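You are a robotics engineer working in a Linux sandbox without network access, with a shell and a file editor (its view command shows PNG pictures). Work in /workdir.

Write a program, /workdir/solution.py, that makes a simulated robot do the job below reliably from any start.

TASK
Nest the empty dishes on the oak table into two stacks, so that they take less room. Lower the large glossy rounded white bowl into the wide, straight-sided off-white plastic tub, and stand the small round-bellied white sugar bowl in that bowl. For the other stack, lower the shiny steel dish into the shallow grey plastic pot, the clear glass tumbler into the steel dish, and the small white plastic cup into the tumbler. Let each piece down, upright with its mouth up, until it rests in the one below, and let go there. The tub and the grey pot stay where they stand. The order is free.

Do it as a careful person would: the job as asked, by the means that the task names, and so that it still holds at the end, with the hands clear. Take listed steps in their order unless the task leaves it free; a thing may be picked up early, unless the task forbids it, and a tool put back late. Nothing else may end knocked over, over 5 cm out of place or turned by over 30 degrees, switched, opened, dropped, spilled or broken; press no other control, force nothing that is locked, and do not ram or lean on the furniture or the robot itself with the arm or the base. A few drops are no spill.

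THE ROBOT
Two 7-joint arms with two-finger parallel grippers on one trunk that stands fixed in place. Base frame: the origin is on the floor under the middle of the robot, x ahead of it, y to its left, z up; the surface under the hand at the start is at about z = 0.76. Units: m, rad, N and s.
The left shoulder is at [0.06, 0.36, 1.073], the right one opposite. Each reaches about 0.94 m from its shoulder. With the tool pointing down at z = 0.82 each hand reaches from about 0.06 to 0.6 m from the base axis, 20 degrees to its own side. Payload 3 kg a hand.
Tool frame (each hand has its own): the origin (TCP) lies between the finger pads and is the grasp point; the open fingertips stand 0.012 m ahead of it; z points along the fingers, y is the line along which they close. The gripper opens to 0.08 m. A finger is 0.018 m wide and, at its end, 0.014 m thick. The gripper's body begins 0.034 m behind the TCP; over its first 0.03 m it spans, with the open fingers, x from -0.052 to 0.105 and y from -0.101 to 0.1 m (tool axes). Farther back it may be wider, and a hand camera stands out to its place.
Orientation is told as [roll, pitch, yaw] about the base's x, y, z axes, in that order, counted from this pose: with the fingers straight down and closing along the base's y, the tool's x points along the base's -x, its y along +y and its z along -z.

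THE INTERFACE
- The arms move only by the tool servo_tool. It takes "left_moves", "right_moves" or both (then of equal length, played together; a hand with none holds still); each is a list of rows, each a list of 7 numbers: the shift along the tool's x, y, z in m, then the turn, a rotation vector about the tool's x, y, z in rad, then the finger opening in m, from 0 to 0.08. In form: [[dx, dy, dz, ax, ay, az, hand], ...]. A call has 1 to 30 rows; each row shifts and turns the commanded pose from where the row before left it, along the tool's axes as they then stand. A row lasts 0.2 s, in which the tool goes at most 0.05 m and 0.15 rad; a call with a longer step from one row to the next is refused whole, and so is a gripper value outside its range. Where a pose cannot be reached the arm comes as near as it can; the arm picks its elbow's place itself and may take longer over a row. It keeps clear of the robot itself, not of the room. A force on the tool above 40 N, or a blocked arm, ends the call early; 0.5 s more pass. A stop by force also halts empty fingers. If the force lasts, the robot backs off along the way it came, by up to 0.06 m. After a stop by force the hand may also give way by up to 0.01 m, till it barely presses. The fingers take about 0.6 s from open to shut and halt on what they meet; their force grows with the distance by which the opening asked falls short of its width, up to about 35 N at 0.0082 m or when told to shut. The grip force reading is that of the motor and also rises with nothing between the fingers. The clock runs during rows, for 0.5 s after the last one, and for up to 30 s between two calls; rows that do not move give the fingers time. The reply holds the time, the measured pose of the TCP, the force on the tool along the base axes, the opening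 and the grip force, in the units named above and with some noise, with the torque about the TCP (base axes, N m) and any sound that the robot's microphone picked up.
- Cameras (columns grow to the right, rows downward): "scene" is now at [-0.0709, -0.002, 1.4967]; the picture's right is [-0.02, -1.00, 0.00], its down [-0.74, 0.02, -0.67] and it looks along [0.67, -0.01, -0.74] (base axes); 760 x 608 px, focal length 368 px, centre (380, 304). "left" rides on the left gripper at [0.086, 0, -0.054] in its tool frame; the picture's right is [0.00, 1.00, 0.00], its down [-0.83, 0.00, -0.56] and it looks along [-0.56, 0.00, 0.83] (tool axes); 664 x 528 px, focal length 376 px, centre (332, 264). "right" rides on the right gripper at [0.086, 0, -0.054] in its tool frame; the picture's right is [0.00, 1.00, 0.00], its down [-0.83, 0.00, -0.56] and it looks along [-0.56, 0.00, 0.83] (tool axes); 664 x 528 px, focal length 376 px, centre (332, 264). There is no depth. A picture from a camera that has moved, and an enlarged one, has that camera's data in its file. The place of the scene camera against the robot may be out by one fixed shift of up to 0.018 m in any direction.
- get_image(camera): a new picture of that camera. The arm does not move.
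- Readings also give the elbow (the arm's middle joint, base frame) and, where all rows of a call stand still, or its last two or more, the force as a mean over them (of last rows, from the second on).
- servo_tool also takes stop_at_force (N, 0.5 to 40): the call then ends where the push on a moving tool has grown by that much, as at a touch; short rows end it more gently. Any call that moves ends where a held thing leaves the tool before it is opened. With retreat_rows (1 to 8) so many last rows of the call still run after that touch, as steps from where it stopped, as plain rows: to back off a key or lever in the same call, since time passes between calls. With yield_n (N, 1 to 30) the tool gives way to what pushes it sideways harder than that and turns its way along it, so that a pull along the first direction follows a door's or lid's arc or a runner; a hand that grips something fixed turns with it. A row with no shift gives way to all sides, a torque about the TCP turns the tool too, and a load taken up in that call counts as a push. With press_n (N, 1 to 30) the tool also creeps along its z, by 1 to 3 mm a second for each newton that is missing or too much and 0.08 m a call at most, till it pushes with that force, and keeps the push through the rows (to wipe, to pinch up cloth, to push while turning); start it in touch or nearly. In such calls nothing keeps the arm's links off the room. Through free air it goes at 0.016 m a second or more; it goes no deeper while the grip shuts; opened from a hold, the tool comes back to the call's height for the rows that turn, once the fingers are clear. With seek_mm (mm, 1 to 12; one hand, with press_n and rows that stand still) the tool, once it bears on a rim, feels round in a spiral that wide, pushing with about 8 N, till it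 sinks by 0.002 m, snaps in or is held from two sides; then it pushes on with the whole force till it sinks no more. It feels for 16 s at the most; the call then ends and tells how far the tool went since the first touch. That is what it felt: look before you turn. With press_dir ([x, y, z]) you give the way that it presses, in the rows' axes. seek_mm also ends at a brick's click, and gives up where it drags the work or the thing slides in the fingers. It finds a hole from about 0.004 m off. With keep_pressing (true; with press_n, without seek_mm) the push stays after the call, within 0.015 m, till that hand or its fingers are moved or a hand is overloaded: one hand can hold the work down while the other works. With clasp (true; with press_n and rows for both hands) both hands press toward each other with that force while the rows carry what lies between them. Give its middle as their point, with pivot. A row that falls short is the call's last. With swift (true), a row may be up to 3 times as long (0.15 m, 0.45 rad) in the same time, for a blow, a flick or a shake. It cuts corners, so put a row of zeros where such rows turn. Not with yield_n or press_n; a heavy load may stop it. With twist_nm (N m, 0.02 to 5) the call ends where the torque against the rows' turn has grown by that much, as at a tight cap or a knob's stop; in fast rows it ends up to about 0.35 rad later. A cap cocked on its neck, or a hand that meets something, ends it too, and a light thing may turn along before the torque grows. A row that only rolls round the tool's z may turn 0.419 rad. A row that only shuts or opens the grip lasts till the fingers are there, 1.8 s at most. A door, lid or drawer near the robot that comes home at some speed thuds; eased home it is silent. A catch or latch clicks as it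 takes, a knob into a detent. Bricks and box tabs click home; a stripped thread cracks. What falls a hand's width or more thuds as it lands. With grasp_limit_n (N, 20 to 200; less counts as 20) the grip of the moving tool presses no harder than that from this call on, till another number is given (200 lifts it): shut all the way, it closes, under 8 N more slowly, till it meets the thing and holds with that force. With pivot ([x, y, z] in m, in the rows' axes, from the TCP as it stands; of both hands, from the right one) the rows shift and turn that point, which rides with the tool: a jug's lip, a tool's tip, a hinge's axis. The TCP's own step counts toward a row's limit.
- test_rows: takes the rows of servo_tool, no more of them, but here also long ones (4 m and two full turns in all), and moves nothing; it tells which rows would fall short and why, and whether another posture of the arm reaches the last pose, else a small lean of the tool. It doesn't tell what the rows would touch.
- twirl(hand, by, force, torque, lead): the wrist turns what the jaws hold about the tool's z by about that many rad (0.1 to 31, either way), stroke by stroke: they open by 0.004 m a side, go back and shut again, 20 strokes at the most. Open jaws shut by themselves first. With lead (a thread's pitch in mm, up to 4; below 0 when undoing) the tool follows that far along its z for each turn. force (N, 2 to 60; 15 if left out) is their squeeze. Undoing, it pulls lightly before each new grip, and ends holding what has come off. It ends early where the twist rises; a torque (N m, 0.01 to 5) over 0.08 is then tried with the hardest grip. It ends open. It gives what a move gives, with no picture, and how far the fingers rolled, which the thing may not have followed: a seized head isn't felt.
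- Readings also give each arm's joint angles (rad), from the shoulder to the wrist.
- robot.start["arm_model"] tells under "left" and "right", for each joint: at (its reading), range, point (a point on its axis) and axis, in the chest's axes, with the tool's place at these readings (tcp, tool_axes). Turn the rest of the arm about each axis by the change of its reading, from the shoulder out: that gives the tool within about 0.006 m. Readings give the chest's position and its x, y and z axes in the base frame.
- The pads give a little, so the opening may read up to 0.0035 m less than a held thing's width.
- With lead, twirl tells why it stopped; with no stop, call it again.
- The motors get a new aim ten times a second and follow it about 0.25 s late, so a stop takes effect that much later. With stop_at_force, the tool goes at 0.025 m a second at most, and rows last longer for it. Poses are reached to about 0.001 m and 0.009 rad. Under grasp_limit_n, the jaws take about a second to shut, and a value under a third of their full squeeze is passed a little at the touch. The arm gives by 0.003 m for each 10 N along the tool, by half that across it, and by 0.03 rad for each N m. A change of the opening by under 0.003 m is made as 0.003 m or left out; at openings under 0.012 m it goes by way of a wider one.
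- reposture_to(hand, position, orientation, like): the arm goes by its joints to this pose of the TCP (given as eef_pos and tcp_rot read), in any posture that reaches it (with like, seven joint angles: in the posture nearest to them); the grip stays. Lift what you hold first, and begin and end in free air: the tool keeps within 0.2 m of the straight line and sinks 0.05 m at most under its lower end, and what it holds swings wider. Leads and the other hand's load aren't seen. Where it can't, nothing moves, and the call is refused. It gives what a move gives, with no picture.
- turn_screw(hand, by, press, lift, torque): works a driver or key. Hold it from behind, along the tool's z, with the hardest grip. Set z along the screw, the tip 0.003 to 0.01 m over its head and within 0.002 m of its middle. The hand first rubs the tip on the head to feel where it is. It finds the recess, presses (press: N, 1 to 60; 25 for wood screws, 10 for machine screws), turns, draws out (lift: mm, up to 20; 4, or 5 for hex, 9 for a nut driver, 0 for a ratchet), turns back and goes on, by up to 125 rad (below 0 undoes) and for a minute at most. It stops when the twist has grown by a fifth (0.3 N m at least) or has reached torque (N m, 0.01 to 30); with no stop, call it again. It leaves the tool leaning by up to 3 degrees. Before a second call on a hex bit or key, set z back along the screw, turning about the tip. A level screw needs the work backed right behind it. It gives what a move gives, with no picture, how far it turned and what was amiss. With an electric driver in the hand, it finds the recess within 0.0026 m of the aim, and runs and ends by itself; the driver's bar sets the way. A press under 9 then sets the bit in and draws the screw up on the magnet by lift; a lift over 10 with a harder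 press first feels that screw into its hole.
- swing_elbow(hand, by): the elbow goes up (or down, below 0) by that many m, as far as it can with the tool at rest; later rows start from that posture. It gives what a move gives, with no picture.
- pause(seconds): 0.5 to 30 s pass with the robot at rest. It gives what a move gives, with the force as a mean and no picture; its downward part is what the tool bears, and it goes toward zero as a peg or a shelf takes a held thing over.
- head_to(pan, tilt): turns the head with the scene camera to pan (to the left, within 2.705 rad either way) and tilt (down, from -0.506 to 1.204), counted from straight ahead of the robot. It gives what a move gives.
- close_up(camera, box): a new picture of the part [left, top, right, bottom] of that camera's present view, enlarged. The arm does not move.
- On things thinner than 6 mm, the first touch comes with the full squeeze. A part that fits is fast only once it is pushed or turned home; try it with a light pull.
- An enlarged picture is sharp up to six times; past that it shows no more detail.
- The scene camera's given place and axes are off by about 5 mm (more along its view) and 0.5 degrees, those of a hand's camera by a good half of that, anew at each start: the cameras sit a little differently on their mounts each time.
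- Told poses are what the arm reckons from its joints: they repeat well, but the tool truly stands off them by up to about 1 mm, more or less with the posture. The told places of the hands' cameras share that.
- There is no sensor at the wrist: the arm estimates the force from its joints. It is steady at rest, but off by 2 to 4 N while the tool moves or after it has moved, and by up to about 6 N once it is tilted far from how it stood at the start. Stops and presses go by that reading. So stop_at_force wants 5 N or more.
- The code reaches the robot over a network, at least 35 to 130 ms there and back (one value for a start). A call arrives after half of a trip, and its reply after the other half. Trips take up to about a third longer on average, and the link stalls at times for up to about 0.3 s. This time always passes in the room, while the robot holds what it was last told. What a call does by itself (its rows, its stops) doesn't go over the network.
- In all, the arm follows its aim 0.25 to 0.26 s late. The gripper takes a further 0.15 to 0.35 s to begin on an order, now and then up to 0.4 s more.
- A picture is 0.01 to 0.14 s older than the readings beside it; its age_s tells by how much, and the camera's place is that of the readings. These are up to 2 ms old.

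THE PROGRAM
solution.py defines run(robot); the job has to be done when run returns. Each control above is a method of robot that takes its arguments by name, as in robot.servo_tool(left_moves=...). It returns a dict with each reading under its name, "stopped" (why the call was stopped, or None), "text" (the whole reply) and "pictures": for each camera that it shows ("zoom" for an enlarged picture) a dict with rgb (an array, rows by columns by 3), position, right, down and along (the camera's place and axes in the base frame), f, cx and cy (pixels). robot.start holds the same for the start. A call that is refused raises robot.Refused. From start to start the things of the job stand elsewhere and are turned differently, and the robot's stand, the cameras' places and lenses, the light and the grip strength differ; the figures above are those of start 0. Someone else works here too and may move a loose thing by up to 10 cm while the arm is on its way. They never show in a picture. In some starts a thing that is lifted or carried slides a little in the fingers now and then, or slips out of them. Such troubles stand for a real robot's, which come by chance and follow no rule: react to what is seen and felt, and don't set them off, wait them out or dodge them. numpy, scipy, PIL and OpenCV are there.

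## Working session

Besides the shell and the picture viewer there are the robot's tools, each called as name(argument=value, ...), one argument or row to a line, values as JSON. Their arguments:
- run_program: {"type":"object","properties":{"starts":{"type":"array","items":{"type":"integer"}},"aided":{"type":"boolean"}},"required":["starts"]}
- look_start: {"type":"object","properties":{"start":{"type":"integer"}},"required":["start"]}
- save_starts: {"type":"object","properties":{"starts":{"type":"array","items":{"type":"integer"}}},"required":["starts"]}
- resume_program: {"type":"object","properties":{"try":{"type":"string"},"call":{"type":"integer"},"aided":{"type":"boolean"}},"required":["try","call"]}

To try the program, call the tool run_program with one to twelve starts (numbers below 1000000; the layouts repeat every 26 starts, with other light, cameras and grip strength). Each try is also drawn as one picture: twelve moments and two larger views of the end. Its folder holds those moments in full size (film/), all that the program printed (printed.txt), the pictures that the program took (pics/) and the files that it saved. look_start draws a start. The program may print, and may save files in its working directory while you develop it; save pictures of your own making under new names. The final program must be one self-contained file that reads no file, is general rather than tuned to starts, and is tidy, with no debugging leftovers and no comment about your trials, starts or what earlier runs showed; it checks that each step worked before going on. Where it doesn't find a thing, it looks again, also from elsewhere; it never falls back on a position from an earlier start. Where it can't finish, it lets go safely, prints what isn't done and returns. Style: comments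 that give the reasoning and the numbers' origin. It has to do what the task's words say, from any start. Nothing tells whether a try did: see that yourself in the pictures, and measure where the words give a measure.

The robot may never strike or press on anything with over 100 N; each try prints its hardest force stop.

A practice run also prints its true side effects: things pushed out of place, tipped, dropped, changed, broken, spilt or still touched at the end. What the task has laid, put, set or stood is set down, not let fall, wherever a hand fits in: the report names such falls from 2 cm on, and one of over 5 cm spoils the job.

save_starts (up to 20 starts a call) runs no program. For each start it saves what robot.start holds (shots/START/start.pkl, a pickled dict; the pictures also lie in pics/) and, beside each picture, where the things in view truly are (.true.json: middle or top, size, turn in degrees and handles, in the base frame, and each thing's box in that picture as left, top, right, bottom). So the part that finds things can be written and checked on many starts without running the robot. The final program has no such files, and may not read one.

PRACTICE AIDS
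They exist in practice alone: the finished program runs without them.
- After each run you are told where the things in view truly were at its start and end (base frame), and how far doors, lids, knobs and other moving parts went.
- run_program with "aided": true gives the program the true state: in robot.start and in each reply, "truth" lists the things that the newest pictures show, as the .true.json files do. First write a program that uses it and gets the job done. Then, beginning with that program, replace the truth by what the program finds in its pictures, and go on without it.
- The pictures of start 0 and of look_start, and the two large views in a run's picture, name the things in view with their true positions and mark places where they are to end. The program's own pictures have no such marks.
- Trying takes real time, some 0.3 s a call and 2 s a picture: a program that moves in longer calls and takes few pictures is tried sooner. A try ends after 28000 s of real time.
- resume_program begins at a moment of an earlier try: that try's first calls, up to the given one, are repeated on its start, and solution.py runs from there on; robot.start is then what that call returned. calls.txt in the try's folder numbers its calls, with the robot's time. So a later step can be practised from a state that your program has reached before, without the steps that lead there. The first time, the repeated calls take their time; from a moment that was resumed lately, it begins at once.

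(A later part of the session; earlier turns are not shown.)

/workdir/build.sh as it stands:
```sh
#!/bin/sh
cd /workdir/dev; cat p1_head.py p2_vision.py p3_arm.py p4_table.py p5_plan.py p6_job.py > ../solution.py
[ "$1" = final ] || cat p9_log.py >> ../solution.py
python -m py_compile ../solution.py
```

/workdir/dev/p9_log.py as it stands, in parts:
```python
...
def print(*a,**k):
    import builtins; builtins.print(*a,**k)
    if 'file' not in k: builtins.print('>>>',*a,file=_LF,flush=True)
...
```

run_program(
  starts=[303,306,307,308,309,310,311,312],
)

```text
start 303: the program ran to its end; ended at 347 s after 188 calls; force stops 0; side effects: none; picture: runs/026_start303/film.png
truly, at the start (base frame, m): bowl middle [0.55, -0.13, 0.805], turned -90.0 degrees; white tub top [0.479, -0.39, 0.763], turned -90.0 degrees; sugar bowl middle [0.89, -0.103, 0.792], turned -155.0 degrees; desk bowl top [0.55, -0.13, 0.764], turned -90.0 degrees; coin dish middle [0.648, 0.264, 0.778], turned -112.0 degrees; shelf lid top [0.447, 0.187, 0.764], turned -29.0 degrees; tumbler middle [0.493, 0.375, 0.806], turned -165.0 degrees; coin dish top [0.648, 0.264, 0.762], turned -112.0 degrees; plastic cup middle [0.576, 0.048, 0.805], turned -141.0 degrees; shelf tumbler top [0.493, 0.375, 0.772], turned -165.0 degrees; plastic pot middle [0.447, 0.187, 0.78], turned -29.0 degrees; cleaner bottle middle [0.711, -0.251, 0.84], turned -80.0 degrees; big carton left flap middle [0.8, -0.476, 1.035], turned to 140.8 degrees (shut 0.0, open 260.0); silver tinsel bag middle [0.694, -0.364, 0.817]
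truly, at the end (base frame, m): bowl middle [0.477, -0.394, 0.824], turned -116.0 degrees; white tub top [0.477, -0.394, 0.763], turned -91.0 degrees; sugar bowl middle [0.478, -0.395, 0.815], turned -162.0 degrees; desk bowl top [0.478, -0.394, 0.782], turned -116.0 degrees; coin dish middle [0.447, 0.187, 0.782], turned -111.0 degrees; tumbler middle [0.446, 0.185, 0.814], turned -165.0 degrees; plastic cup middle [0.447, 0.185, 0.825], turned -140.0 degrees; plastic tub middle [0.477, -0.394, 0.798], turned -91.0 degrees; small speaker middle [0.62, -0.458, 0.815], turned -90.0 degrees; big carton left flap middle [0.8, -0.476, 1.035], turned to 140.8 degrees (shut 0.0, open 260.0); screwdriver middle [0.347, -0.265, 0.768], turned -86.0 degrees
truly, parts that move: big carton left flap turns from 0 (shut) to 260 (open) degrees: 140.8 at the start, 140.8 to 140.8 on the way, 140.8 at the end

start 306: the program ran to its end; ended at 437 s after 234 calls; force stops 0; side effects: none; picture: runs/026_start306/film.png
truly, at the start (base frame, m): bowl middle [0.5, -0.165, 0.805], turned 72.0 degrees; white tub top [0.429, -0.39, 0.763], turned -90.0 degrees; sugar bowl middle [0.798, -0.185, 0.792], turned -83.0 degrees; desk bowl top [0.5, -0.165, 0.764], turned 72.0 degrees; coin dish middle [0.651, 0.24, 0.778], turned -96.0 degrees; shelf lid top [0.609, 0.032, 0.764], turned -101.0 degrees; tumbler middle [0.511, 0.184, 0.806], turned 54.0 degrees; coin dish top [0.651, 0.24, 0.762], turned -96.0 degrees; plastic cup middle [0.386, 0.036, 0.805], turned -102.0 degrees; cleaner bottle middle [0.661, -0.251, 0.84], turned -80.0 degrees; big carton left flap middle [0.75, -0.476, 1.035], turned to 140.8 degrees (shut 0.0, open 260.0); silver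 tinsel bag middle [0.644, -0.364, 0.817]; small speaker middle [0.57, -0.458, 0.815], turned -90.0 degrees; plastic tub middle [0.429, -0.39, 0.798], turned -90.0 degrees; plastic pot middle [0.609, 0.032, 0.78], turned -101.0 degrees; screwdriver middle [0.297, -0.265, 0.768], turned -86.0 degrees
truly, at the end (base frame, m): bowl middle [0.428, -0.389, 0.824], turned 64.0 degrees; white tub top [0.428, -0.389, 0.763], turned -90.0 degrees; sugar bowl middle [0.429, -0.389, 0.815], turned -83.0 degrees; desk bowl top [0.427, -0.389, 0.782], turned 64.0 degrees; coin dish middle [0.61, 0.033, 0.782], turned -97.0 degrees; shelf lid top [0.609, 0.032, 0.764], turned -101.0 degrees; tumbler middle [0.609, 0.035, 0.814], turned 59.0 degrees; coin dish top [0.61, 0.033, 0.766], turned -97.0 degrees; plastic cup middle [0.611, 0.037, 0.825], turned -72.0 degrees; shelf tumbler top [0.609, 0.035, 0.78], turned 59.0 degrees; big carton left flap middle [0.75, -0.476, 1.035], turned to 140.8 degrees (shut 0.0, open 260.0); plastic tub middle [0.428, -0.389, 0.798], turned -90.0 degrees; small speaker middle [0.57, -0.458, 0.815], turned -90.0 degrees; silver tinsel bag middle [0.644, -0.364, 0.817]; screwdriver middle [0.297, -0.265, 0.768], turned -86.0 degrees
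truly, parts that move: big carton left flap turns from 0 (shut) to 260 (open) degrees: 140.8 at the start, 140.8 to 140.8 on the way, 140.8 at the end
Looking again: the sugar bowl isn't where it was.

start 307: the program ran to its end; ended at 413 s after 261 calls; force stops 0; side effects: none; picture: runs/026_start307/film.png
truly, at the start (base frame, m): bowl middle [0.772, -0.15, 0.805], turned -96.0 degrees; white tub top [0.529, -0.44, 0.763], turned -90.0 degrees; sugar bowl middle [0.879, 0.016, 0.792], turned 177.0 degrees; desk bowl top [0.772, -0.15, 0.764], turned -96.0 degrees; coin dish middle [0.587, 0.172, 0.778], turned 96.0 degrees; shelf lid top [0.568, 0.006, 0.764], turned -102.0 degrees; tumbler middle [0.377, 0.321, 0.806], turned -108.0 degrees; coin dish top [0.587, 0.172, 0.762], turned 96.0 degrees; plastic cup middle [0.351, 0.175, 0.805], turned -89.0 degrees; cleaner bottle middle [0.761, -0.301, 0.84], turned -80.0 degrees; silver tinsel bag middle [0.744, -0.414, 0.817]; plastic pot middle [0.568, 0.006, 0.78], turned -102.0 degrees; screwdriver middle [0.397, -0.315, 0.768], turned -86.0 degrees; plastic tub middle [0.529, -0.44, 0.798], turned -90.0 degrees; big carton left flap middle [0.85, -0.526, 1.035], turned to 140.8 degrees (shut 0.0, open 260.0); paper sheet middle [0.393, -0.241, 0.76], its own corners [[0.31, -0.393, 0.76], [0.49, -0.385, 0.76], [0.477, -0.089, 0.764], [0.297, -0.096, 0.76]], 100% lying open
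truly, at the end (base frame, m): bowl middle [0.528, -0.44, 0.824], turned -115.0 degrees; white tub top [0.529, -0.44, 0.763], turned -89.0 degrees; sugar bowl middle [0.528, -0.44, 0.815], turned -161.0 degrees; desk bowl top [0.528, -0.44, 0.782], turned -115.0 degrees; coin dish middle [0.569, 0.006, 0.782], turned 97.0 degrees; shelf lid top [0.569, 0.006, 0.764], turned -102.0 degrees; tumbler middle [0.57, 0.008, 0.814], turned -107.0 degrees; coin dish top [0.569, 0.006, 0.766], turned 97.0 degrees; plastic cup middle [0.569, 0.009, 0.825], turned -81.0 degrees; shelf tumbler top [0.57, 0.008, 0.78], turned -107.0 degrees; plastic tub middle [0.529, -0.44, 0.798], turned -89.0 degrees; screwdriver middle [0.397, -0.315, 0.768], turned -86.0 degrees; small speaker middle [0.67, -0.508, 0.815], turned -90.0 degrees
truly, parts that move: big carton left flap turns from 0 (shut) to 260 (open) degrees: 140.8 at the start, 140.8 to 140.8 on the way, 140.8 at the end

start 308: the program ran to its end; ended at 368 s after 194 calls; force stops 1, the hardest at 40 N; side effects: none; picture: runs/026_start308/film.png
truly, at the start (base frame, m): bowl middle [0.514, -0.094, 0.805], turned 84.0 degrees; white tub top [0.429, -0.29, 0.763], turned -90.0 degrees; sugar bowl middle [0.778, -0.129, 0.792], turned -57.0 degrees; desk bowl top [0.514, -0.094, 0.764], turned 84.0 degrees; coin dish middle [0.74, 0.424, 0.778], turned 147.0 degrees; shelf lid top [0.66, 0.208, 0.764], turned -10.0 degrees; tumbler middle [0.503, 0.2, 0.806], turned 8.0 degrees; coin dish top [0.74, 0.424, 0.762], turned 147.0 degrees; plastic cup middle [0.345, 0.319, 0.805], turned 98.0 degrees; shelf tumbler top [0.503, 0.2, 0.772], turned 8.0 degrees; paper sheet middle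 [0.293, -0.091, 0.76], its own corners [[0.21, -0.243, 0.76], [0.39, -0.235, 0.76], [0.377, 0.061, 0.764], [0.197, 0.054, 0.76]], 100% lying open; screwdriver middle [0.298, -0.165, 0.768], turned -86.0 degrees; plastic pot middle [0.66, 0.208, 0.78], turned -10.0 degrees
truly, at the end (base frame, m): bowl middle [0.43, -0.29, 0.824], turned 64.0 degrees; white tub top [0.43, -0.29, 0.763], turned -90.0 degrees; sugar bowl middle [0.43, -0.29, 0.815], turned -46.0 degrees; desk bowl top [0.431, -0.291, 0.783], turned 64.0 degrees; coin dish middle [0.66, 0.208, 0.782], turned 147.0 degrees; shelf lid top [0.661, 0.208, 0.764], turned -10.0 degrees; tumbler middle [0.659, 0.208, 0.814], turned 8.0 degrees; coin dish top [0.66, 0.208, 0.766], turned 147.0 degrees; plastic cup middle [0.66, 0.21, 0.825], turned 98.0 degrees; shelf tumbler top [0.659, 0.208, 0.78], turned 8.0 degrees; big carton left flap middle [0.75, -0.376, 1.035], turned to 140.8 degrees (shut 0.0, open 260.0); small speaker middle [0.57, -0.358, 0.815], turned -90.0 degrees; plastic tub middle [0.43, -0.29, 0.798], turned -90.0 degrees
truly, parts that move: big carton left flap turns from 0 (shut) to 260 (open) degrees: 140.8 at the start, 140.8 to 140.8 on the way, 140.8 at the end

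start 309: the program ran to its end; ended at 341 s after 184 calls; force stops 0; side effects: none; picture: runs/026_start309/film.png
truly, at the start (base frame, m): bowl middle [0.568, -0.193, 0.805], turned 3.0 degrees; white tub top [0.479, -0.39, 0.763], turned -90.0 degrees; sugar bowl middle [0.821, -0.148, 0.792], turned 11.0 degrees; desk bowl top [0.568, -0.193, 0.764], turned 3.0 degrees; coin dish middle [0.654, 0.33, 0.778], turned 143.0 degrees; shelf lid top [0.497, 0.088, 0.764], turned -175.0 degrees; tumbler middle [0.356, 0.3, 0.806], turned -19.0 degrees; coin dish top [0.654, 0.33, 0.762], turned 143.0 degrees; plastic cup middle [0.296, 0.005, 0.805], turned -21.0 degrees; shelf tumbler top [0.356, 0.3, 0.772], turned -19.0 degrees; cleaner bottle middle [0.711, -0.251, 0.84], turned -80.0 degrees; silver tinsel bag middle [0.694, -0.364, 0.817]; screwdriver middle [0.347, -0.265, 0.768], turned -86.0 degrees; plastic tub middle [0.479, -0.39, 0.798], turned -90.0 degrees; paper sheet middle [0.343, -0.191, 0.76], its own corners [[0.26, -0.343, 0.76], [0.44, -0.335, 0.76], [0.427, -0.039, 0.764], [0.247, -0.046, 0.76]], 100% lying open; big carton left flap middle [0.8, -0.476, 1.035], turned to 140.8 degrees (shut 0.0, open 260.0)
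truly, at the end (base frame, m): bowl middle [0.479, -0.39, 0.823], turned 12.0 degrees; white tub top [0.479, -0.39, 0.763], turned -90.0 degrees; sugar bowl middle [0.478, -0.39, 0.815], turned 81.0 degrees; desk bowl top [0.479, -0.39, 0.782], turned 12.0 degrees; coin dish middle [0.497, 0.089, 0.782], turned 97.0 degrees; tumbler middle [0.498, 0.089, 0.814], turned -19.0 degrees; plastic cup middle [0.498, 0.091, 0.825], turned 12.0 degrees; plastic tub middle [0.479, -0.39, 0.798], turned -90.0 degrees; small speaker middle [0.62, -0.458, 0.815], turned -90.0 degrees; big carton left flap middle [0.8, -0.476, 1.035], turned to 140.8 degrees (shut 0.0, open 260.0); screwdriver middle [0.347, -0.265, 0.768], turned -86.0 degrees
truly, parts that move: big carton left flap turns from 0 (shut) to 260 (open) degrees: 140.8 at the start, 140.8 to 140.8 on the way, 140.8 at the end

start 310: the program ran to its end; ended at 412 s after 221 calls; force stops 0; side effects: none; picture: runs/026_start310/film.png
truly, at the start (base frame, m): bowl middle [0.55, -0.23, 0.805], turned -90.0 degrees; white tub top [0.479, -0.49, 0.763], turned -90.0 degrees; sugar bowl middle [0.879, -0.241, 0.792], turned -132.0 degrees; desk bowl top [0.55, -0.23, 0.764], turned -90.0 degrees; coin dish middle [0.627, 0.239, 0.778], turned -145.0 degrees; shelf lid top [0.537, -0.061, 0.764], turned 91.0 degrees; tumbler middle [0.296, 0.227, 0.806], turned -5.0 degrees; coin dish top [0.627, 0.239, 0.762], turned -145.0 degrees; plastic cup middle [0.314, -0.009, 0.805], turned -63.0 degrees; plastic pot middle [0.537, -0.061, 0.78], turned 91.0 degrees; cleaner bottle middle [0.711, -0.351, 0.84], turned -80.0 degrees
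truly, at the end (base frame, m): bowl middle [0.48, -0.49, 0.824], turned -65.0 degrees; white tub top [0.479, -0.49, 0.763], turned -91.0 degrees; sugar bowl middle [0.48, -0.49, 0.815], turned -132.0 degrees; desk bowl top [0.48, -0.491, 0.782], turned -65.0 degrees; coin dish middle [0.537, -0.062, 0.782], turned -145.0 degrees; shelf lid top [0.537, -0.061, 0.764], turned 91.0 degrees; tumbler middle [0.538, -0.062, 0.814], turned -5.0 degrees; coin dish top [0.537, -0.062, 0.766], turned -145.0 degrees; plastic cup middle [0.538, -0.062, 0.825], turned -63.0 degrees; shelf tumbler top [0.538, -0.062, 0.78], turned -5.0 degrees; plastic tub middle [0.479, -0.49, 0.798], turned -91.0 degrees; screwdriver middle [0.347, -0.365, 0.768], turned -86.0 degrees; small speaker middle [0.62, -0.558, 0.815], turned -90.0 degrees; big carton left flap middle [0.8, -0.576, 1.035], turned to 140.8 degrees (shut 0.0, open 260.0); paper sheet middle [0.343, -0.291, 0.76], its own corners [[0.26, -0.443, 0.76], [0.44, -0.435, 0.76], [0.427, -0.139, 0.764], [0.247, -0.146, 0.76]], 100% lying open
truly, parts that move: big carton left flap turns from 0 (shut) to 260 (open) degrees: 140.8 at the start, 140.8 to 140.8 on the way, 140.8 at the end
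Looking again: the bowl isn't where it was.

start 311: the program ran to its end; ended at 359 s after 197 calls; force stops 0; side effects: none; picture: runs/026_start311/film.png
truly, at the start (base frame, m): bowl middle [0.548, -0.226, 0.805], turned -19.0 degrees; white tub top [0.479, -0.44, 0.763], turned -90.0 degrees; sugar bowl middle [0.845, -0.231, 0.792], turned 176.0 degrees; desk bowl top [0.548, -0.226, 0.764], turned -19.0 degrees; coin dish middle [0.772, 0.127, 0.778], turned -108.0 degrees; shelf lid top [0.565, 0.041, 0.764], turned 87.0 degrees; tumbler middle [0.429, 0.281, 0.806], turned -147.0 degrees; coin dish top [0.772, 0.127, 0.762], turned -108.0 degrees; plastic cup middle [0.319, 0.068, 0.805], turned 48.0 degrees; cleaner bottle middle [0.711, -0.301, 0.84], turned -80.0 degrees; silver tinsel bag middle [0.694, -0.414, 0.817]; plastic tub middle [0.479, -0.44, 0.798], turned -90.0 degrees; screwdriver middle [0.347, -0.315, 0.768], turned -86.0 degrees; plastic pot middle [0.565, 0.041, 0.78], turned 87.0 degrees; big carton left flap middle [0.8, -0.526, 1.035], turned to 140.8 degrees (shut 0.0, open 260.0); small speaker middle [0.62, -0.508, 0.815], turned -90.0 degrees
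truly, at the end (base frame, m): bowl middle [0.48, -0.44, 0.823], turned -13.0 degrees; white tub top [0.48, -0.44, 0.763], turned -90.0 degrees; sugar bowl middle [0.481, -0.44, 0.815], turned 177.0 degrees; desk bowl top [0.48, -0.44, 0.782], turned -13.0 degrees; coin dish middle [0.566, 0.041, 0.782], turned -107.0 degrees; shelf lid top [0.566, 0.041, 0.764], turned 87.0 degrees; tumbler middle [0.566, 0.042, 0.814], turned -146.0 degrees; coin dish top [0.566, 0.041, 0.766], turned -107.0 degrees; plastic cup middle [0.565, 0.044, 0.825], turned 47.0 degrees; shelf tumbler top [0.566, 0.042, 0.78], turned -146.0 degrees; plastic tub middle [0.48, -0.44, 0.798], turned -90.0 degrees; small speaker middle [0.62, -0.508, 0.815], turned -90.0 degrees; screwdriver middle [0.347, -0.315, 0.768], turned -86.0 degrees; big carton left flap middle [0.8, -0.526, 1.035], turned to 140.8 degrees (shut 0.0, open 260.0)
truly, parts that move: big carton left flap turns from 0 (shut) to 260 (open) degrees: 140.8 at the start, 140.8 to 140.8 on the way, 140.8 at the end

start 312: the program ran to its end; ended at 367 s after 204 calls; force stops 0; side effects: none; picture: runs/026_start312/film.png
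truly, at the start (base frame, m): bowl middle [0.517, -0.042, 0.805], turned -5.0 degrees; white tub top [0.429, -0.34, 0.763], turned -90.0 degrees; sugar bowl middle [0.758, -0.156, 0.792], turned 1.0 degrees; desk bowl top [0.517, -0.042, 0.764], turned -5.0 degrees; coin dish middle [0.539, 0.409, 0.778], turned -64.0 degrees; shelf lid top [0.574, 0.143, 0.764], turned -41.0 degrees; tumbler middle [0.394, 0.161, 0.806], turned 70.0 degrees; coin dish top [0.539, 0.409, 0.762], turned -64.0 degrees; plastic cup middle [0.253, 0.084, 0.805], turned -14.0 degrees; cleaner bottle middle [0.661, -0.201, 0.84], turned -80.0 degrees; silver tinsel bag middle [0.644, -0.314, 0.817]; big carton left flap middle [0.75, -0.426, 1.035], turned to 140.8 degrees (shut 0.0, open 260.0); plastic tub middle [0.429, -0.34, 0.798], turned -90.0 degrees; plastic pot middle [0.574, 0.143, 0.78], turned -41.0 degrees; small speaker middle [0.57, -0.408, 0.815], turned -90.0 degrees; screwdriver middle [0.297, -0.215, 0.768], turned -86.0 degrees
truly, at the end (base frame, m): bowl middle [0.429, -0.34, 0.823], turned 13.0 degrees; white tub top [0.429, -0.34, 0.763], turned -89.0 degrees; sugar bowl middle [0.429, -0.341, 0.815], turned 2.0 degrees; desk bowl top [0.429, -0.34, 0.782], turned 13.0 degrees; coin dish middle [0.574, 0.142, 0.782], turned -64.0 degrees; shelf lid top [0.574, 0.143, 0.764], turned -41.0 degrees; tumbler middle [0.574, 0.143, 0.814], turned 70.0 degrees; coin dish top [0.574, 0.142, 0.766], turned -64.0 degrees; plastic cup middle [0.573, 0.142, 0.825], turned -15.0 degrees; shelf tumbler top [0.574, 0.143, 0.78], turned 70.0 degrees; big carton left flap middle [0.75, -0.426, 1.035], turned to 140.8 degrees (shut 0.0, open 260.0); small speaker middle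 [0.57, -0.408, 0.815], turned -90.0 degrees; plastic tub middle [0.429, -0.34, 0.798], turned -89.0 degrees; silver tinsel bag middle [0.644, -0.314, 0.817]
truly, parts that move: big carton left flap turns from 0 (shut) to 260 (open) degrees: 140.8 at the start, 140.8 to 140.8 on the way, 140.8 at the end
```

```bash
cd /workdir; cat runs/026_start308/printed.txt; grep -n -i "stop" runs/026_start308/calls.txt | head -5; cut -c1-190 runs/026_start308/log.txt | sed -n 1,125p
```

```text
[24 36s] survey {'scene': [0, 11, 6, -2, 2, 2], 'left': [1, 0, 4, 0, 4, 1], 'right': [3, 0, 4, 3, -2, 4]} nested [] missing []
[24 36s]     bowl [ 0.5144 -0.0942  0.85  ] 
[24 36s]     sugar bowl [ 0.7785 -0.1292  0.825 ] 
[24 36s]     tub [ 0.4294 -0.2901  0.835 ] 
[24 36s]     grey pot [0.6604 0.2079 0.8   ] 
[24 36s]     tumbler [0.5036 0.1998 0.852 ] 
[24 36s]     cup [0.3451 0.3185 0.85  ] 
[24 36s]     steel dish [0.7401 0.4236 0.7955] 
[25 36s] ROUTE bowl left [-0.135  0.     0.   ] 0.0 lift 0.860 cost 0.00 None 1.4s [-0.072 -0.496 -0.127  2.274 -0.101  1.606 -0.169]
[26 50s]   grip 0.04 -> 0.0401 0.0 F [-0.4, 0.8, -0.2]
[28 55s]   move l [ 0.514 -0.014  0.97  -0.135  0.     0.   ] off [-0.2  0.2  0.3] F [-1.6, 2.0, 0.2] op 0.0401 
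[29 55s]   confirm bowl 1 sup 0.58 shown 1.00 d [0.2 0.2 0.8 0.  0. ]  
[30 60s]   move l [ 0.515 -0.013  0.867 -0.135  0.     0.   ] off [ 0.6 -0.2  0.4] F [-0.6, 1.0, -0.4] op 0.0401 
[31 60s]   confirm bowl 1 sup 0.52 shown 0.42 d [-0.4 -0.5  1.6  0.   0. ]  
[32 62s]   move l [ 0.514 -0.014  0.842 -0.135  0.     0.   ] off [0.2 0.4 0.1] F [-0.6, 1.5, 0.6] op 0.0401 
[33 64s]   grip 0.0 -> 0.0042 32.2 F [0.3, 0.7, 0.3]
[34 66s]   move l [ 0.514 -0.014  0.942 -0.135  0.     0.   ] off [-1.4  0.  -0.3] F [-0.1, 1.8, -3.2] op 0.0042 
[35 68s]   move l [ 0.429 -0.209  0.942 -0.135  0.     0.   ] off [ 1.2 -0.2 -0.1] F [-0.9, 2.6, -2.5] op 0.004 
[36 68s]   held bowl sup 0.46 d [ -7.7   0.5   0.1  -5.7 -15.8] 
[36 68s]   held bowl sup 0.45 d [ -7.8   0.5   0.1  -5.  -17.2] 
[37 68s]   confirm tub 1 sup 0.39 shown 0.37 d [-0.2 -0.7  0.4  0.   0. ]  
[38 70s]   move l [ 0.437 -0.211  0.942 -0.136 -0.002  0.   ] off [ 0.1 -0.4  0.3] F [-1.2, 1.9, -2.8] op 0.004 
[39 73s]   move l [ 0.437 -0.211  0.882 -0.136 -0.002  0.   ] off [ 0.5 -0.2 -0.5] F [-0.7, 0.6, -2.7] op 0.004 
[40 75s]   move l [ 0.437 -0.211  0.84  -0.136 -0.002  0.   ] off [ 0.6  0.3 36.8] F [-1.4, 1.0, -1.6] op 0.004 TOUCH
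[41 77s]   move l [ 0.437 -0.211  0.84  -0.136 -0.002  0.   ] off [ 0.6  0.2 36.6] F [-1.0, 1.3, -1.9] op 0.004 TOUCH
[42 78s]   move l [ 0.438 -0.21   0.884 -0.138 -0.007  0.001] off [-0.4 -0.3 -0.5] F [-0.9, 1.2, -2.7] op 0.004 
[43 79s]   move l [ 0.455 -0.214  0.883 -0.136 -0.002 -0.224] off [ 0.2  0.4 -0.2] F [-1.4, 1.4, -2.4] op 0.004 
[44 80s]   move l [ 0.455 -0.214  0.882 -0.136 -0.002 -0.224] off [-0.1 -0.7  0.4] F [-0.9, 1.1, -2.5] op 0.004 
[45 84s]   move l [ 0.455 -0.214  0.84  -0.136 -0.002 -0.224] off [ 0.1  0.2 21. ] F [0.8, 0.3, -2.1] op 0.004 TOUCH
[46 85s]   move l [ 0.455 -0.214  0.862 -0.135  0.    -0.223] off [ 0.1 -0.1 -0.7] F [0.9, 0.3, -2.3] op 0.004 
[47 87s]   grip 0.04 -> 0.0399 0.1 F [0.8, 1.4, 0.3]
[48 89s]   move l [ 0.455 -0.215  0.97  -0.136  0.    -0.223] off [-0.8  0.6 -0.2] F [0.4, 1.4, 0.7] op 0.0399 
[49 89s]   seat bowl sup 0.49 d [  0.6   1.3   2.4 -10.2  -9.3] 
[49 89s]   seat bowl sup 0.55 d [  0.4   1.3   1.6 -26.4 -25.6] 
[63 95s] ROUTE sugar bowl right [ 0.   0.  -0.6] -0.6 lift 0.895 cost 2.82 [0.54  0.05  0.825 0.    0.   ] 15.2s [-0.033 -0.497 -0.157  2.269 -0.113  1.614 -0.157]
[64 113s]   grip 0.016 -> 0.0163 0.0 F [0.0, -0.5, -0.3]
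[66 118s]   move r [ 0.778 -0.129  0.97   0.     0.    -0.6  ] off [-0.1  0.7 -1. ] F [-1.0, -1.0, 1.1] op 0.0163 
[67 118s]   confirm sugar bowl 1 sup 0.51 shown 1.00 d [-0.7 -1.   0.7  0.   0. ]  
[68 124s]   move r [ 0.778 -0.13   0.847  0.     0.    -0.6  ] off [ 0.3 -0.3  0.4] F [-1.4, -0.5, 2.2] op 0.0163 
[69 124s]   confirm sugar bowl 1 sup 0.42 shown 0.69 d [-0.7  0.1  0.   0.   0. ]  
[70 126s]   move r [ 0.777 -0.13   0.822  0.     0.    -0.6  ] off [0.2 0.2 0.2] F [-1.3, 0.3, 1.7] op 0.0163 
[71 131s]   grip 0.045 -> 0.039 0.1 F [-1.1, 0.1, 1.9]
[72 134s]   move r [ 0.777 -0.13   0.957  0.     0.    -0.6  ] off [-0.1 -0.4 -0.7] F [-0.4, -0.8, -1.8] op 0.039 
[73 137s]   move r [ 0.54   0.05   0.957  0.     0.    -0.6  ] off [-0.9 -0.6  0.6] F [-0.6, 0.5, -0.5] op 0.039 
[74 137s]   held sugar bowl sup 0.44 d [-0.5 -0.6  0.  -1.9 -4.1] 
[74 137s]   held sugar bowl sup 0.44 d [-0.7 -0.6  0.2  1.1 -7.9] 
[75 138s]   move r [ 0.541  0.051  0.958  0.005  0.002 -0.597] off [-0.3 -0.5 -0.7] F [-0.3, 1.5, -0.3] op 0.039 
[76 144s]   move r [ 0.541  0.051  0.832  0.005  0.002 -0.597] off [0.  0.8 0.8] F [-0.3, 0.0, 0.1] op 0.039 
[77 147s]   move r [ 0.541  0.051  0.802  0.005  0.002 -0.597] off [ 0.3  0.3 20.1] F [-1.4, -0.5, 1.6] op 0.039 TOUCH
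[78 148s]   move r [ 0.541  0.051  0.823 -0.001  0.002 -0.597] off [-0.1 -0.1 -0.8] F [-1.5, 0.2, -0.3] op 0.039 
[79 150s]   grip 0.016 -> 0.016 0.0 F [-0.8, 1.4, 1.9]
[80 152s]   move r [ 0.541  0.051  0.97   0.002  0.002 -0.597] off [-0.9 -0.8  0.2] F [-0.3, 1.8, 0.2] op 0.016 
[84 159s] ROUTE sugar bowl left [ 0.   0.  -0.6] -0.4 lift 0.900 cost 0.08 None 1.6s [-0.038 -0.496 -0.152  2.265 -0.115  1.618 -0.155]
[85 162s]   grip 0.016 -> 0.016 0.0 F [0.0, 0.4, 0.9]
[87 167s]   move l [ 0.54  0.05  0.97  0.    0.   -0.6 ] off [-0.8 -0.7 -0.6] F [-0.6, 2.1, -0.6] op 0.016 
[88 167s]   confirm sugar bowl 1 sup 0.51 shown 1.00 d [1.5 1.2 1.3 0.  0. ]  
[89 172s]   move l [ 0.541  0.051  0.847  0.     0.    -0.6  ] off [-0.1 -0.1  0.6] F [-0.9, 1.0, 0.2] op 0.016 
[90 172s]   confirm sugar bowl 1 sup 0.43 shown 0.68 d [-0.3  0.3  0.9  0.   0. ]  
[91 174s]   move l [ 0.541  0.051  0.822  0.     0.    -0.6  ] off [0.1 0.4 0.3] F [-1.2, 1.2, 1.0] op 0.016 
[92 180s]   grip 0.045 -> 0.039 0.0 F [-0.7, 0.5, 1.0]
[93 183s]   move l [ 0.541  0.051  0.962  0.     0.    -0.6  ] off [ 0.9  0.1 -0.3] F [0.2, 1.9, -2.2] op 0.039 
[94 186s]   move l [ 0.43  -0.29   0.962  0.     0.    -0.4  ] off [-0.2 -0.4  0.3] F [-1.3, 0.4, -3.0] op 0.039 
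[95 186s]   held sugar bowl sup 0.41 d [ 0.1 -0.1  0.3 -1.2  0.5] 
[95 186s]   held sugar bowl sup 0.41 d [ 0.1 -0.1  0.2 -4.1  3.4] 
[96 186s]   confirm bowl 1 sup 0.53 shown 0.65 d [ 0.1 -0.6 -0.4  0.   0. ]  
[97 188s]   move l [ 0.43  -0.29   0.962  0.005  0.    -0.403] off [ 0.1  0.4 -0.2] F [-1.3, 0.4, -3.0] op 0.039 
[98 193s]   move l [ 0.43  -0.29   0.856  0.005  0.    -0.403] off [ 0.8 -0.5 -1.1] F [-1.1, 0.4, -2.7] op 0.039 
[99 196s]   move l [ 0.43  -0.29   0.826  0.005  0.    -0.403] off [ 0.4 -0.9 19.7] F [-0.7, 0.3, -0.6] op 0.039 TOUCH
[100 197s]   move l [ 0.43  -0.291  0.846  0.002 -0.01  -0.402] off [ 0.   0.1 -0.8] F [-0.6, 0.1, -2.6] op 0.039 
[101 198s]   grip 0.016 -> 0.016 0.1 F [-0.7, 0.4, -0.5]
[102 201s]   move l [ 0.43  -0.291  0.97   0.009 -0.005 -0.401] off [0.7 0.8 0.3] F [-1.8, 0.8, -0.6] op 0.016 
[103 201s]   seat sugar bowl sup 0.53 d [ 0.2 -0.7 -0.7 -1.3  1.1] 
[103 201s]   seat sugar bowl sup 0.56 d [  0.4  -0.3  -2.4 -58.9 -37.4] 
[107 208s] ROUTE steel dish left [0.  0.  0.8] 0.8 lift 0.825 cost 0.03 None 0.9s [-0.068 -0.503 -0.131  2.276 -0.099  1.611 -0.168]
[108 210s]   grip 0.044 -> 0.0439 0.2 F [-0.8, -0.1, 0.5]
[110 215s]   move l [0.74  0.424 0.97  0.    0.    0.8  ] off [ 0.4 -0.2  0.1] F [-0.8, 1.0, 0.2] op 0.0439 
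[111 215s]   confirm steel dish 1 sup 0.53 shown 1.00 d [0.2 0.7 0.  0.  0. ]  
[112 222s]   move l [0.74  0.424 0.818 0.    0.    0.8  ] off [0.1 1.4 0.8] F [-1.1, 0.0, -0.9] op 0.0439 
[113 222s]   confirm steel dish 1 sup 0.51 shown 0.73 d [-0.3 -0.4  0.5  0.   0. ]  
[114 224s]   move l [0.74  0.424 0.792 0.    0.    0.8  ] off [-0.   0.2 -0.3] F [-1.1, 0.6, -0.1] op 0.0439 
[115 230s]   grip 0.0685 -> 0.0644 0.1 F [-1.2, 0.7, -1.1]
[116 232s]   move l [0.74  0.424 0.858 0.    0.    0.8  ] off [-0.5  0.3 -0.4] F [-0.1, 0.8, -0.8] op 0.0644 
[117 234s]   move l [0.66  0.208 0.858 0.    0.    0.8  ] off [-0.1 -0.5 -0.7] F [-0.8, 1.0, -2.1] op 0.0644 
[118 234s]   held steel dish sup 0.49 d [ 0.   0.   1.  10.1 -4.9] 
[118 234s]   held steel dish sup 0.48 d [ 0.  -0.1  0.9 13.3  1.4] 
[119 234s]   confirm grey pot 1 sup 0.51 shown 0.48 d [-0.3  0.2  0.6  0.   0. ]  
[120 236s]   move l [ 0.66   0.208  0.857  0.003 -0.003  0.803] off [0.2 0.3 0. ] F [-0.9, 1.0, -2.4] op 0.0644 
[121 239s]   move l [ 0.66   0.208  0.802  0.003 -0.003  0.803] off [-0.6  0.2  0.5] F [-1.1, 1.2, -2.5] op 0.0644 
[122 241s]   move l [ 0.66   0.208  0.776  0.003 -0.003  0.803] off [-0.2  0.3 20.4] F [-0.5, 1.8, -1.1] op 0.0644 TOUCH
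[123 242s]   move l [ 0.66   0.208  0.797  0.    -0.002  0.801] off [-0.1 -0.2 -0.4] F [-0.8, 1.3, -2.0] op 0.0644 
[124 243s]   grip 0.044 -> 0.0545 0.0 F [-0.3, 1.0, -0.5]
[125 246s]   move l [ 0.66   0.208  0.97  -0.002 -0.002  0.801] off [-0.6  0.   0.1] F [-1.4, 1.3, -1.0] op 0.0445 
[126 246s]   seat steel dish sup 0.45 d [-0.1  0.3  0.2  0.6  1.6] 
[126 246s]   seat steel dish sup 0.48 d [-1.2 -3.1 12.2 75.9  0. ] 
[129 250s] ROUTE tumbler left [0. 0. 0.] 0.0 lift 0.825 cost 0.00 None 1.2s [ 0.11  -0.513 -0.271  2.267 -0.157  1.623 -0.099]
[130 253s]   grip 0.02 -> 0.0205 0.1 F [-0.5, 0.0, -0.6]
[132 257s]   move l [0.504 0.2   0.97  0.    0.    0.   ] off [ 0.   0.2 -1. ] F [-0.5, 1.2, -0.3] op 0.0205 
[133 257s]   confirm tumbler 1 sup 0.50 shown 1.00 d [-0.4  0.   0.5  0.   0. ]  
[134 262s]   move l [0.503 0.2   0.874 0.    0.    0.   ] off [ 0.5 -0.1  0.3] F [-1.0, 0.7, 0.6] op 0.0205 
[135 262s]   confirm tumbler 1 sup 0.50 shown 0.71 d [ 0.  -0.2  0.2  0.   0. ]  
[136 264s]   move l [0.503 0.2   0.849 0.    0.    0.   ] off [0.2 0.2 0.6] F [-0.8, 0.7, 0.0] op 0.0205 
[137 269s]   grip 0.05 -> 0.0433 0.0 F [-0.2, 0.6, -0.4]
[138 271s]   move l [0.503 0.2   0.914 0.    0.    0.   ] off [ 0.4  0.6 -0.7] F [-1.5, 1.5, -3.5] op 0.0433 
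[139 273s]   move l [0.66  0.208 0.914 0.    0.    0.   ] off [ 0.2  1.  -0.5] F [-1.4, 1.1, -2.8] op 0.0433 
[140 273s]   held tumbler sup 0.51 d [  0.1   0.1  -0.5  12.1 -12.4] 
[140 273s]   held tumbler sup 0.51 d [  0.3   0.1  -0.6  16.  -15.2] 
[141 273s]   confirm steel dish 1 sup 0.45 shown 0.62 d [ 0.  -0.6 -0.1  0.   0. ]  
[142 275s]   move l [ 0.66   0.208  0.914 -0.002 -0.004  0.004] off [ 0.1 -0.6  0.7] F [-0.9, 1.4, -3.1] op 0.0433 
[143 278s]   move l [ 0.66   0.208  0.861 -0.002 -0.004  0.004] off [-0.5  0.5 -0.6] F [-1.6, 0.6, -2.3] op 0.0433 
[144 280s]   move l [ 0.66   0.208  0.835 -0.002 -0.004  0.004] off [ 0.6  0.3 21.9] F [-1.1, 1.4, -0.7] op 0.0433 TOUCH
[145 281s]   move l [ 0.66   0.208  0.858 -0.002 -0.005  0.002] off [-1.   0.  -1.1] F [-0.9, 1.4, -2.6] op 0.0433 
[146 282s]   grip 0.02 -> 0.0196 0.0 F [-0.7, 1.3, -0.7]
[147 284s]   move l [ 0.66   0.208  0.97  -0.002 -0.004  0.002] off [-0.2  0.  -0.8] F [-1.7, -0.4, 0.0] op 0.0196 
[148 284s]   seat tumbler sup 0.51 d [ -1.    0.4   1.9   0.  -12.2] 
[148 284s]   seat tumbler sup 0.52 d [ -1.    0.1   1.4  -1.2 -22.4] 
[151 289s] ROUTE cup right [ 0.   -0.38  0.8 ] 0.8 lift 0.885 cost 0.79 None 1.1s [-0.072 -0.492 -0.126  2.265 -0.103  1.613 -0.166]
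[152 291s]   grip 0.013 -> 0.0129 0.2 F [-1.0, 1.9, -1.0]
[154 298s]   move r [ 0.344  0.317  0.97   0.    -0.38   0.8  ] off [-1.  -0.3 -0.2] F [-0.6, -0.2, 2.6] op 0.0129 
[155 298s]   confirm cup 1 sup 0.43 shown 1.00 d [ 1.5  0.4 -0.6  0.   0. ]  
[156 302s]   move r [ 0.345  0.318  0.874  0.    -0.38   0.8  ] off [1.2 0.6 1.2] F [1.4, 0.7, 2.9] op 0.0129 
[157 302s]   confirm cup 1 sup 0.43 shown 0.75 d [-0.  -0.1 -0.4  0.   0. ]  
[158 304s]   move r [ 0.345  0.318  0.849  0.    -0.38   0.8  ] off [-0.1  0.3 -0. ] F [1.3, 1.3, 2.1] op 0.0129 
[159 310s]   grip 0.036 -> 0.0295 0.0 F [1.2, 1.3, 4.6]
[160 313s]   move r [ 0.345  0.318  0.974  0.    -0.38   0.8  ] off [-0.1 -0.4 -1.3] F [0.8, 0.0, -1.3] op 0.0296 
[161 316s]   move r [ 0.658  0.207  0.974  0.    -0.38   0.8  ] off [-0.1 -0.6  0.5] F [0.5, 2.1, 0.4] op 0.0296 
```

```bash
cd /workdir && cut -c1-190 runs/026_start308/log.txt | sed -n 126,150p; sed -n 120,127p runs/026_start308/calls.txt | cut -c1-400; grep -h "grip 0.044 ->" runs/02[356]_*/log.txt | awk '{print $6}' | sort | uniq -c | tail -8; grep -h "  grip" runs/0{16,17,23,25,26}_*/log.txt | awk '{d=$6-$4; if (($4==0.04||$4==0.016||$4==0.02||$4==0.013||$4==0.044) && (d>0.002||d<-0.002)) print}'
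```

```text
[162 316s]   held cup sup 0.39 d [-0.  -0.8  0.4 18.1 -5.8] 
[162 316s]   held cup sup 0.40 d [ -0.9  -1.    0.4  21.4 -19.8] 
[163 316s]   confirm tumbler 1 sup 0.50 shown 0.68 d [ 0.6 -0.7  0.8  0.   0. ]  
[164 318s]   move r [ 0.658  0.207  0.974  0.002 -0.384  0.799] off [0.1 0.5 0.4] F [0.6, 0.6, 1.5] op 0.0296 
[165 323s]   move r [ 0.658  0.207  0.872  0.002 -0.384  0.799] off [0.5 0.3 0.6] F [0.2, 0.3, 2.4] op 0.0298 
[166 325s]   move r [ 0.658  0.207  0.846  0.002 -0.384  0.799] off [ 0.1  0.6 23.4] F [2.0, 1.7, 2.0] op 0.0298 TOUCH
[167 326s]   move r [ 0.658  0.207  0.846  0.002 -0.384  0.799] off [ 0.1  0.1 23.4] F [2.3, 2.0, 1.8] op 0.0298 TOUCH
[168 327s]   move r [ 0.659  0.207  0.87   0.    -0.382  0.799] off [-0.3  0.5 -0.1] F [1.6, 1.7, 0.8] op 0.0298 
[169 329s]   grip 0.013 -> 0.0129 0.0 F [1.6, 1.7, 1.0]
[170 331s]   move r [ 0.658  0.208  0.97   0.002 -0.385  0.799] off [ 0.4 -0.2 -0.3] F [1.1, 1.0, 1.3] op 0.0129 
[171 331s]   seat cup sup 0.46 d [ 1.6  2.3  1.9 -0.3 -3.8] 
[171 331s]   seat cup sup 0.46 d [  1.1   1.9   2.7 -10.5  -3.8] 
[194 368s]   confirm sugar bowl 9 sup 0.56 shown 0.00 d [ -0.3   0.6  -1.9  -2.3 -11.4]  
[194 368s]   confirm cup 9 sup 0.45 shown 0.77 d [-1.   0.4  3.7  0.4 -6.8]  
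[194 368s] survey {'scene': [0, 11, 6, -2, 2, 2], 'left': [1, 0, 4, 0, 4, 1], 'right': [3, 0, 4, 3, -2, 4]} nested ['tumbler', 'cup', 'bowl', 'sugar bowl', 'steel dish'] missing []
[194 368s]     tub [ 0.4292 -0.2908  0.835 ] 
[194 368s]     grey pot [0.6601 0.2081 0.8   ] 
[194 368s]     bowl [ 0.4299 -0.2901  0.8699] 
[194 368s]     sugar bowl [ 0.4298 -0.2902  0.8489] 
[194 368s]     steel dish [0.66   0.2078 0.7995] 
[194 368s]     tumbler [0.6596 0.2075 0.858 ] 
[194 368s]     cup [0.6602 0.2102 0.868 ] 
120 235.8 s servo_tool
121 238.7 s servo_tool
122 240.8 s servo_tool
123 242.0 s servo_tool
124 242.9 s servo_tool
125 245.7 s servo_tool
126 245.8 s get_image
127 247.9 s servo_tool
      8 0.0439
     11 0.044
      5 0.0441
      5 0.0443
      3 0.0444
      2 0.0445
      1 0.0446
      1 0.0545
[124 243s]   grip 0.044 -> 0.0545 0.0 F [-0.3, 1.0, -0.5]
```

View /workdir/runs/026_start308/film.png

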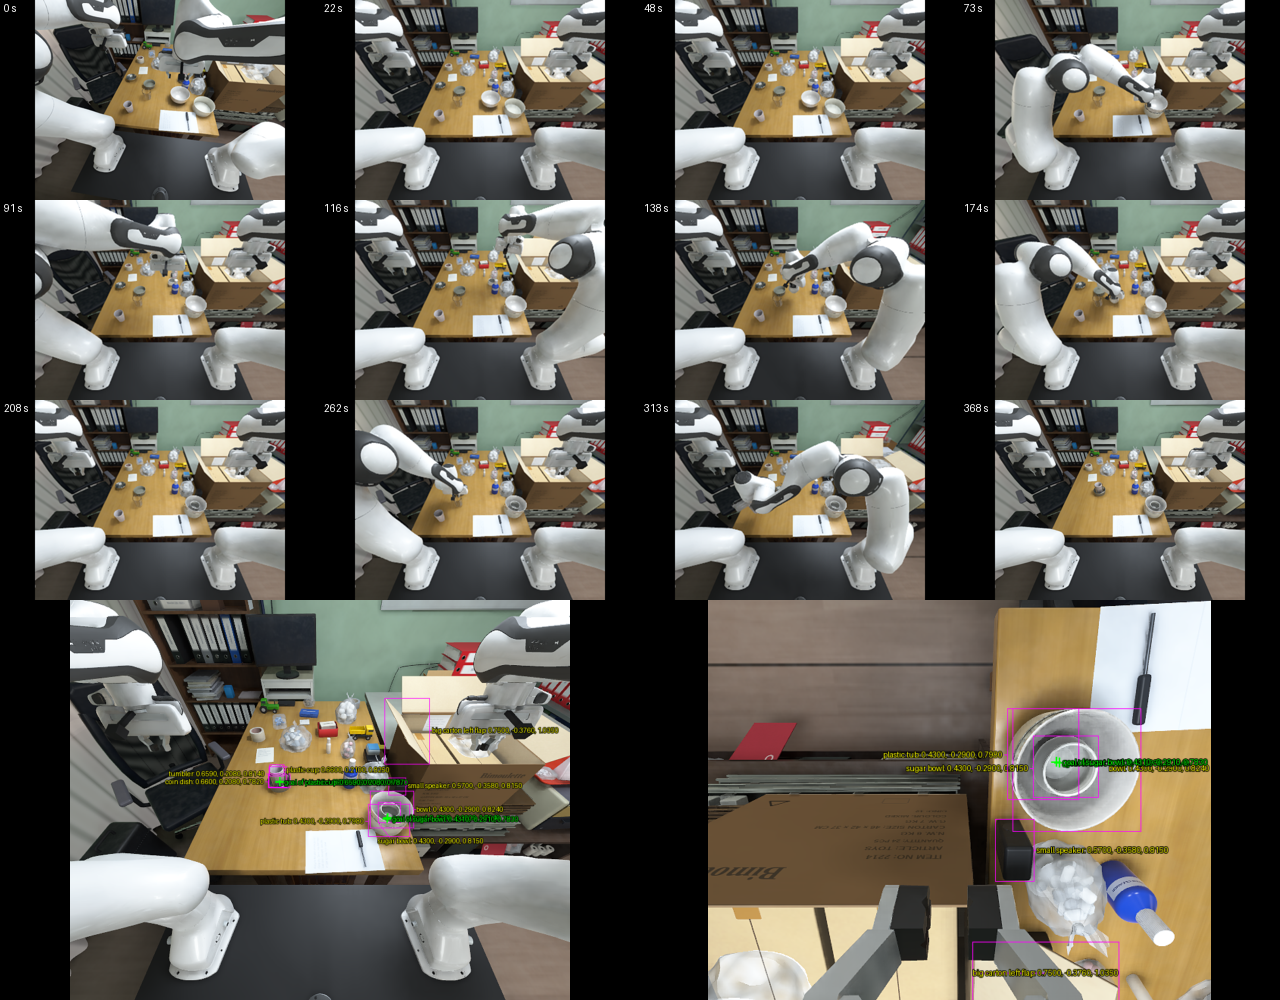

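```bash
cd /workdir && cat > solution.py <<'EOF'
def run(robot):
    for _ in range(2):
        r = robot.servo_tool(left_moves=[[0, 0, 0, 0, 0, 0, 0.044]])
        print(r["stopped"], r["left_opening"], r["left_force"], r["left_eef_pos"], r["t"])
EOF
```

```text
(no output)
```

resume_program(
  try="runs/026_start308",
  call=123,
)

```text
start 308: the program ran to its end; ended at 244 s after 2 calls; force stops 1, the hardest at 40 N; side effects: none; picture: runs/027_start308/film.png
truly, at the start (base frame, m): bowl middle [0.514, -0.094, 0.805], turned 84.0 degrees; white tub top [0.429, -0.29, 0.763], turned -90.0 degrees; sugar bowl middle [0.778, -0.129, 0.792], turned -57.0 degrees; desk bowl top [0.514, -0.094, 0.764], turned 84.0 degrees; coin dish middle [0.74, 0.424, 0.778], turned 147.0 degrees; shelf lid top [0.66, 0.208, 0.764], turned -10.0 degrees; tumbler middle [0.503, 0.2, 0.806], turned 8.0 degrees; coin dish top [0.74, 0.424, 0.762], turned 147.0 degrees; plastic cup middle [0.345, 0.319, 0.805], turned 98.0 degrees; shelf tumbler top [0.503, 0.2, 0.772], turned 8.0 degrees; paper sheet middle [0.293, -0.091, 0.76], its own corners [[0.21, -0.243, 0.76], [0.39, -0.235, 0.76], [0.377, 0.061, 0.764], [0.197, 0.054, 0.76]], 100% lying open; screwdriver middle [0.298, -0.165, 0.768], turned -86.0 degrees; plastic pot middle [0.66, 0.208, 0.78], turned -10.0 degrees
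truly, at the end (base frame, m): bowl middle [0.43, -0.29, 0.824], turned 64.0 degrees; white tub top [0.43, -0.29, 0.763], turned -90.0 degrees; sugar bowl middle [0.43, -0.29, 0.815], turned -46.0 degrees; desk bowl top [0.431, -0.291, 0.783], turned 64.0 degrees; coin dish middle [0.66, 0.208, 0.782], turned 147.0 degrees; shelf lid top [0.661, 0.208, 0.764], turned -10.0 degrees; tumbler middle [0.503, 0.2, 0.806], turned 8.0 degrees; coin dish top [0.66, 0.208, 0.766], turned 147.0 degrees; plastic cup middle [0.345, 0.319, 0.805], turned 98.0 degrees; shelf tumbler top [0.503, 0.2, 0.772], turned 8.0 degrees; plastic pot middle [0.661, 0.208, 0.78], turned -10.0 degrees; paper note middle [0.92, 0.335, 0.76], its own corners [[0.839, 0.377, 0.76], [0.854, 0.273, 0.76], [1.001, 0.293, 0.76], [0.986, 0.397, 0.76]], 100% lying open; cleaner bottle middle [0.661, -0.151, 0.84], turned -80.0 degrees; packing chip bag middle [1.025, 0.145, 0.81]; big carton left flap middle [0.75, -0.376, 1.035], turned to 140.8 degrees (shut 0.0, open 260.0); glue bottle middle [0.941, -0.051, 0.81], turned -90.0 degrees
truly, parts that move: big carton left flap turns from 0 (shut) to 260 (open) degrees: 140.8 at the start, 140.8 to 140.8 on the way, 140.8 at the end
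stopped in row 1 (left hand): the force on the tool passed its limit at 40 N (the readings are from after the stop); the commanded pose is now the measured one 0.0545 [-0.3, 1.0, -0.5] [0.6597, 0.2082, 0.7964] 242.9
None 0.0445 [-0.3, 1.1, -0.3] [0.6597, 0.2082, 0.7965] 243.7
```

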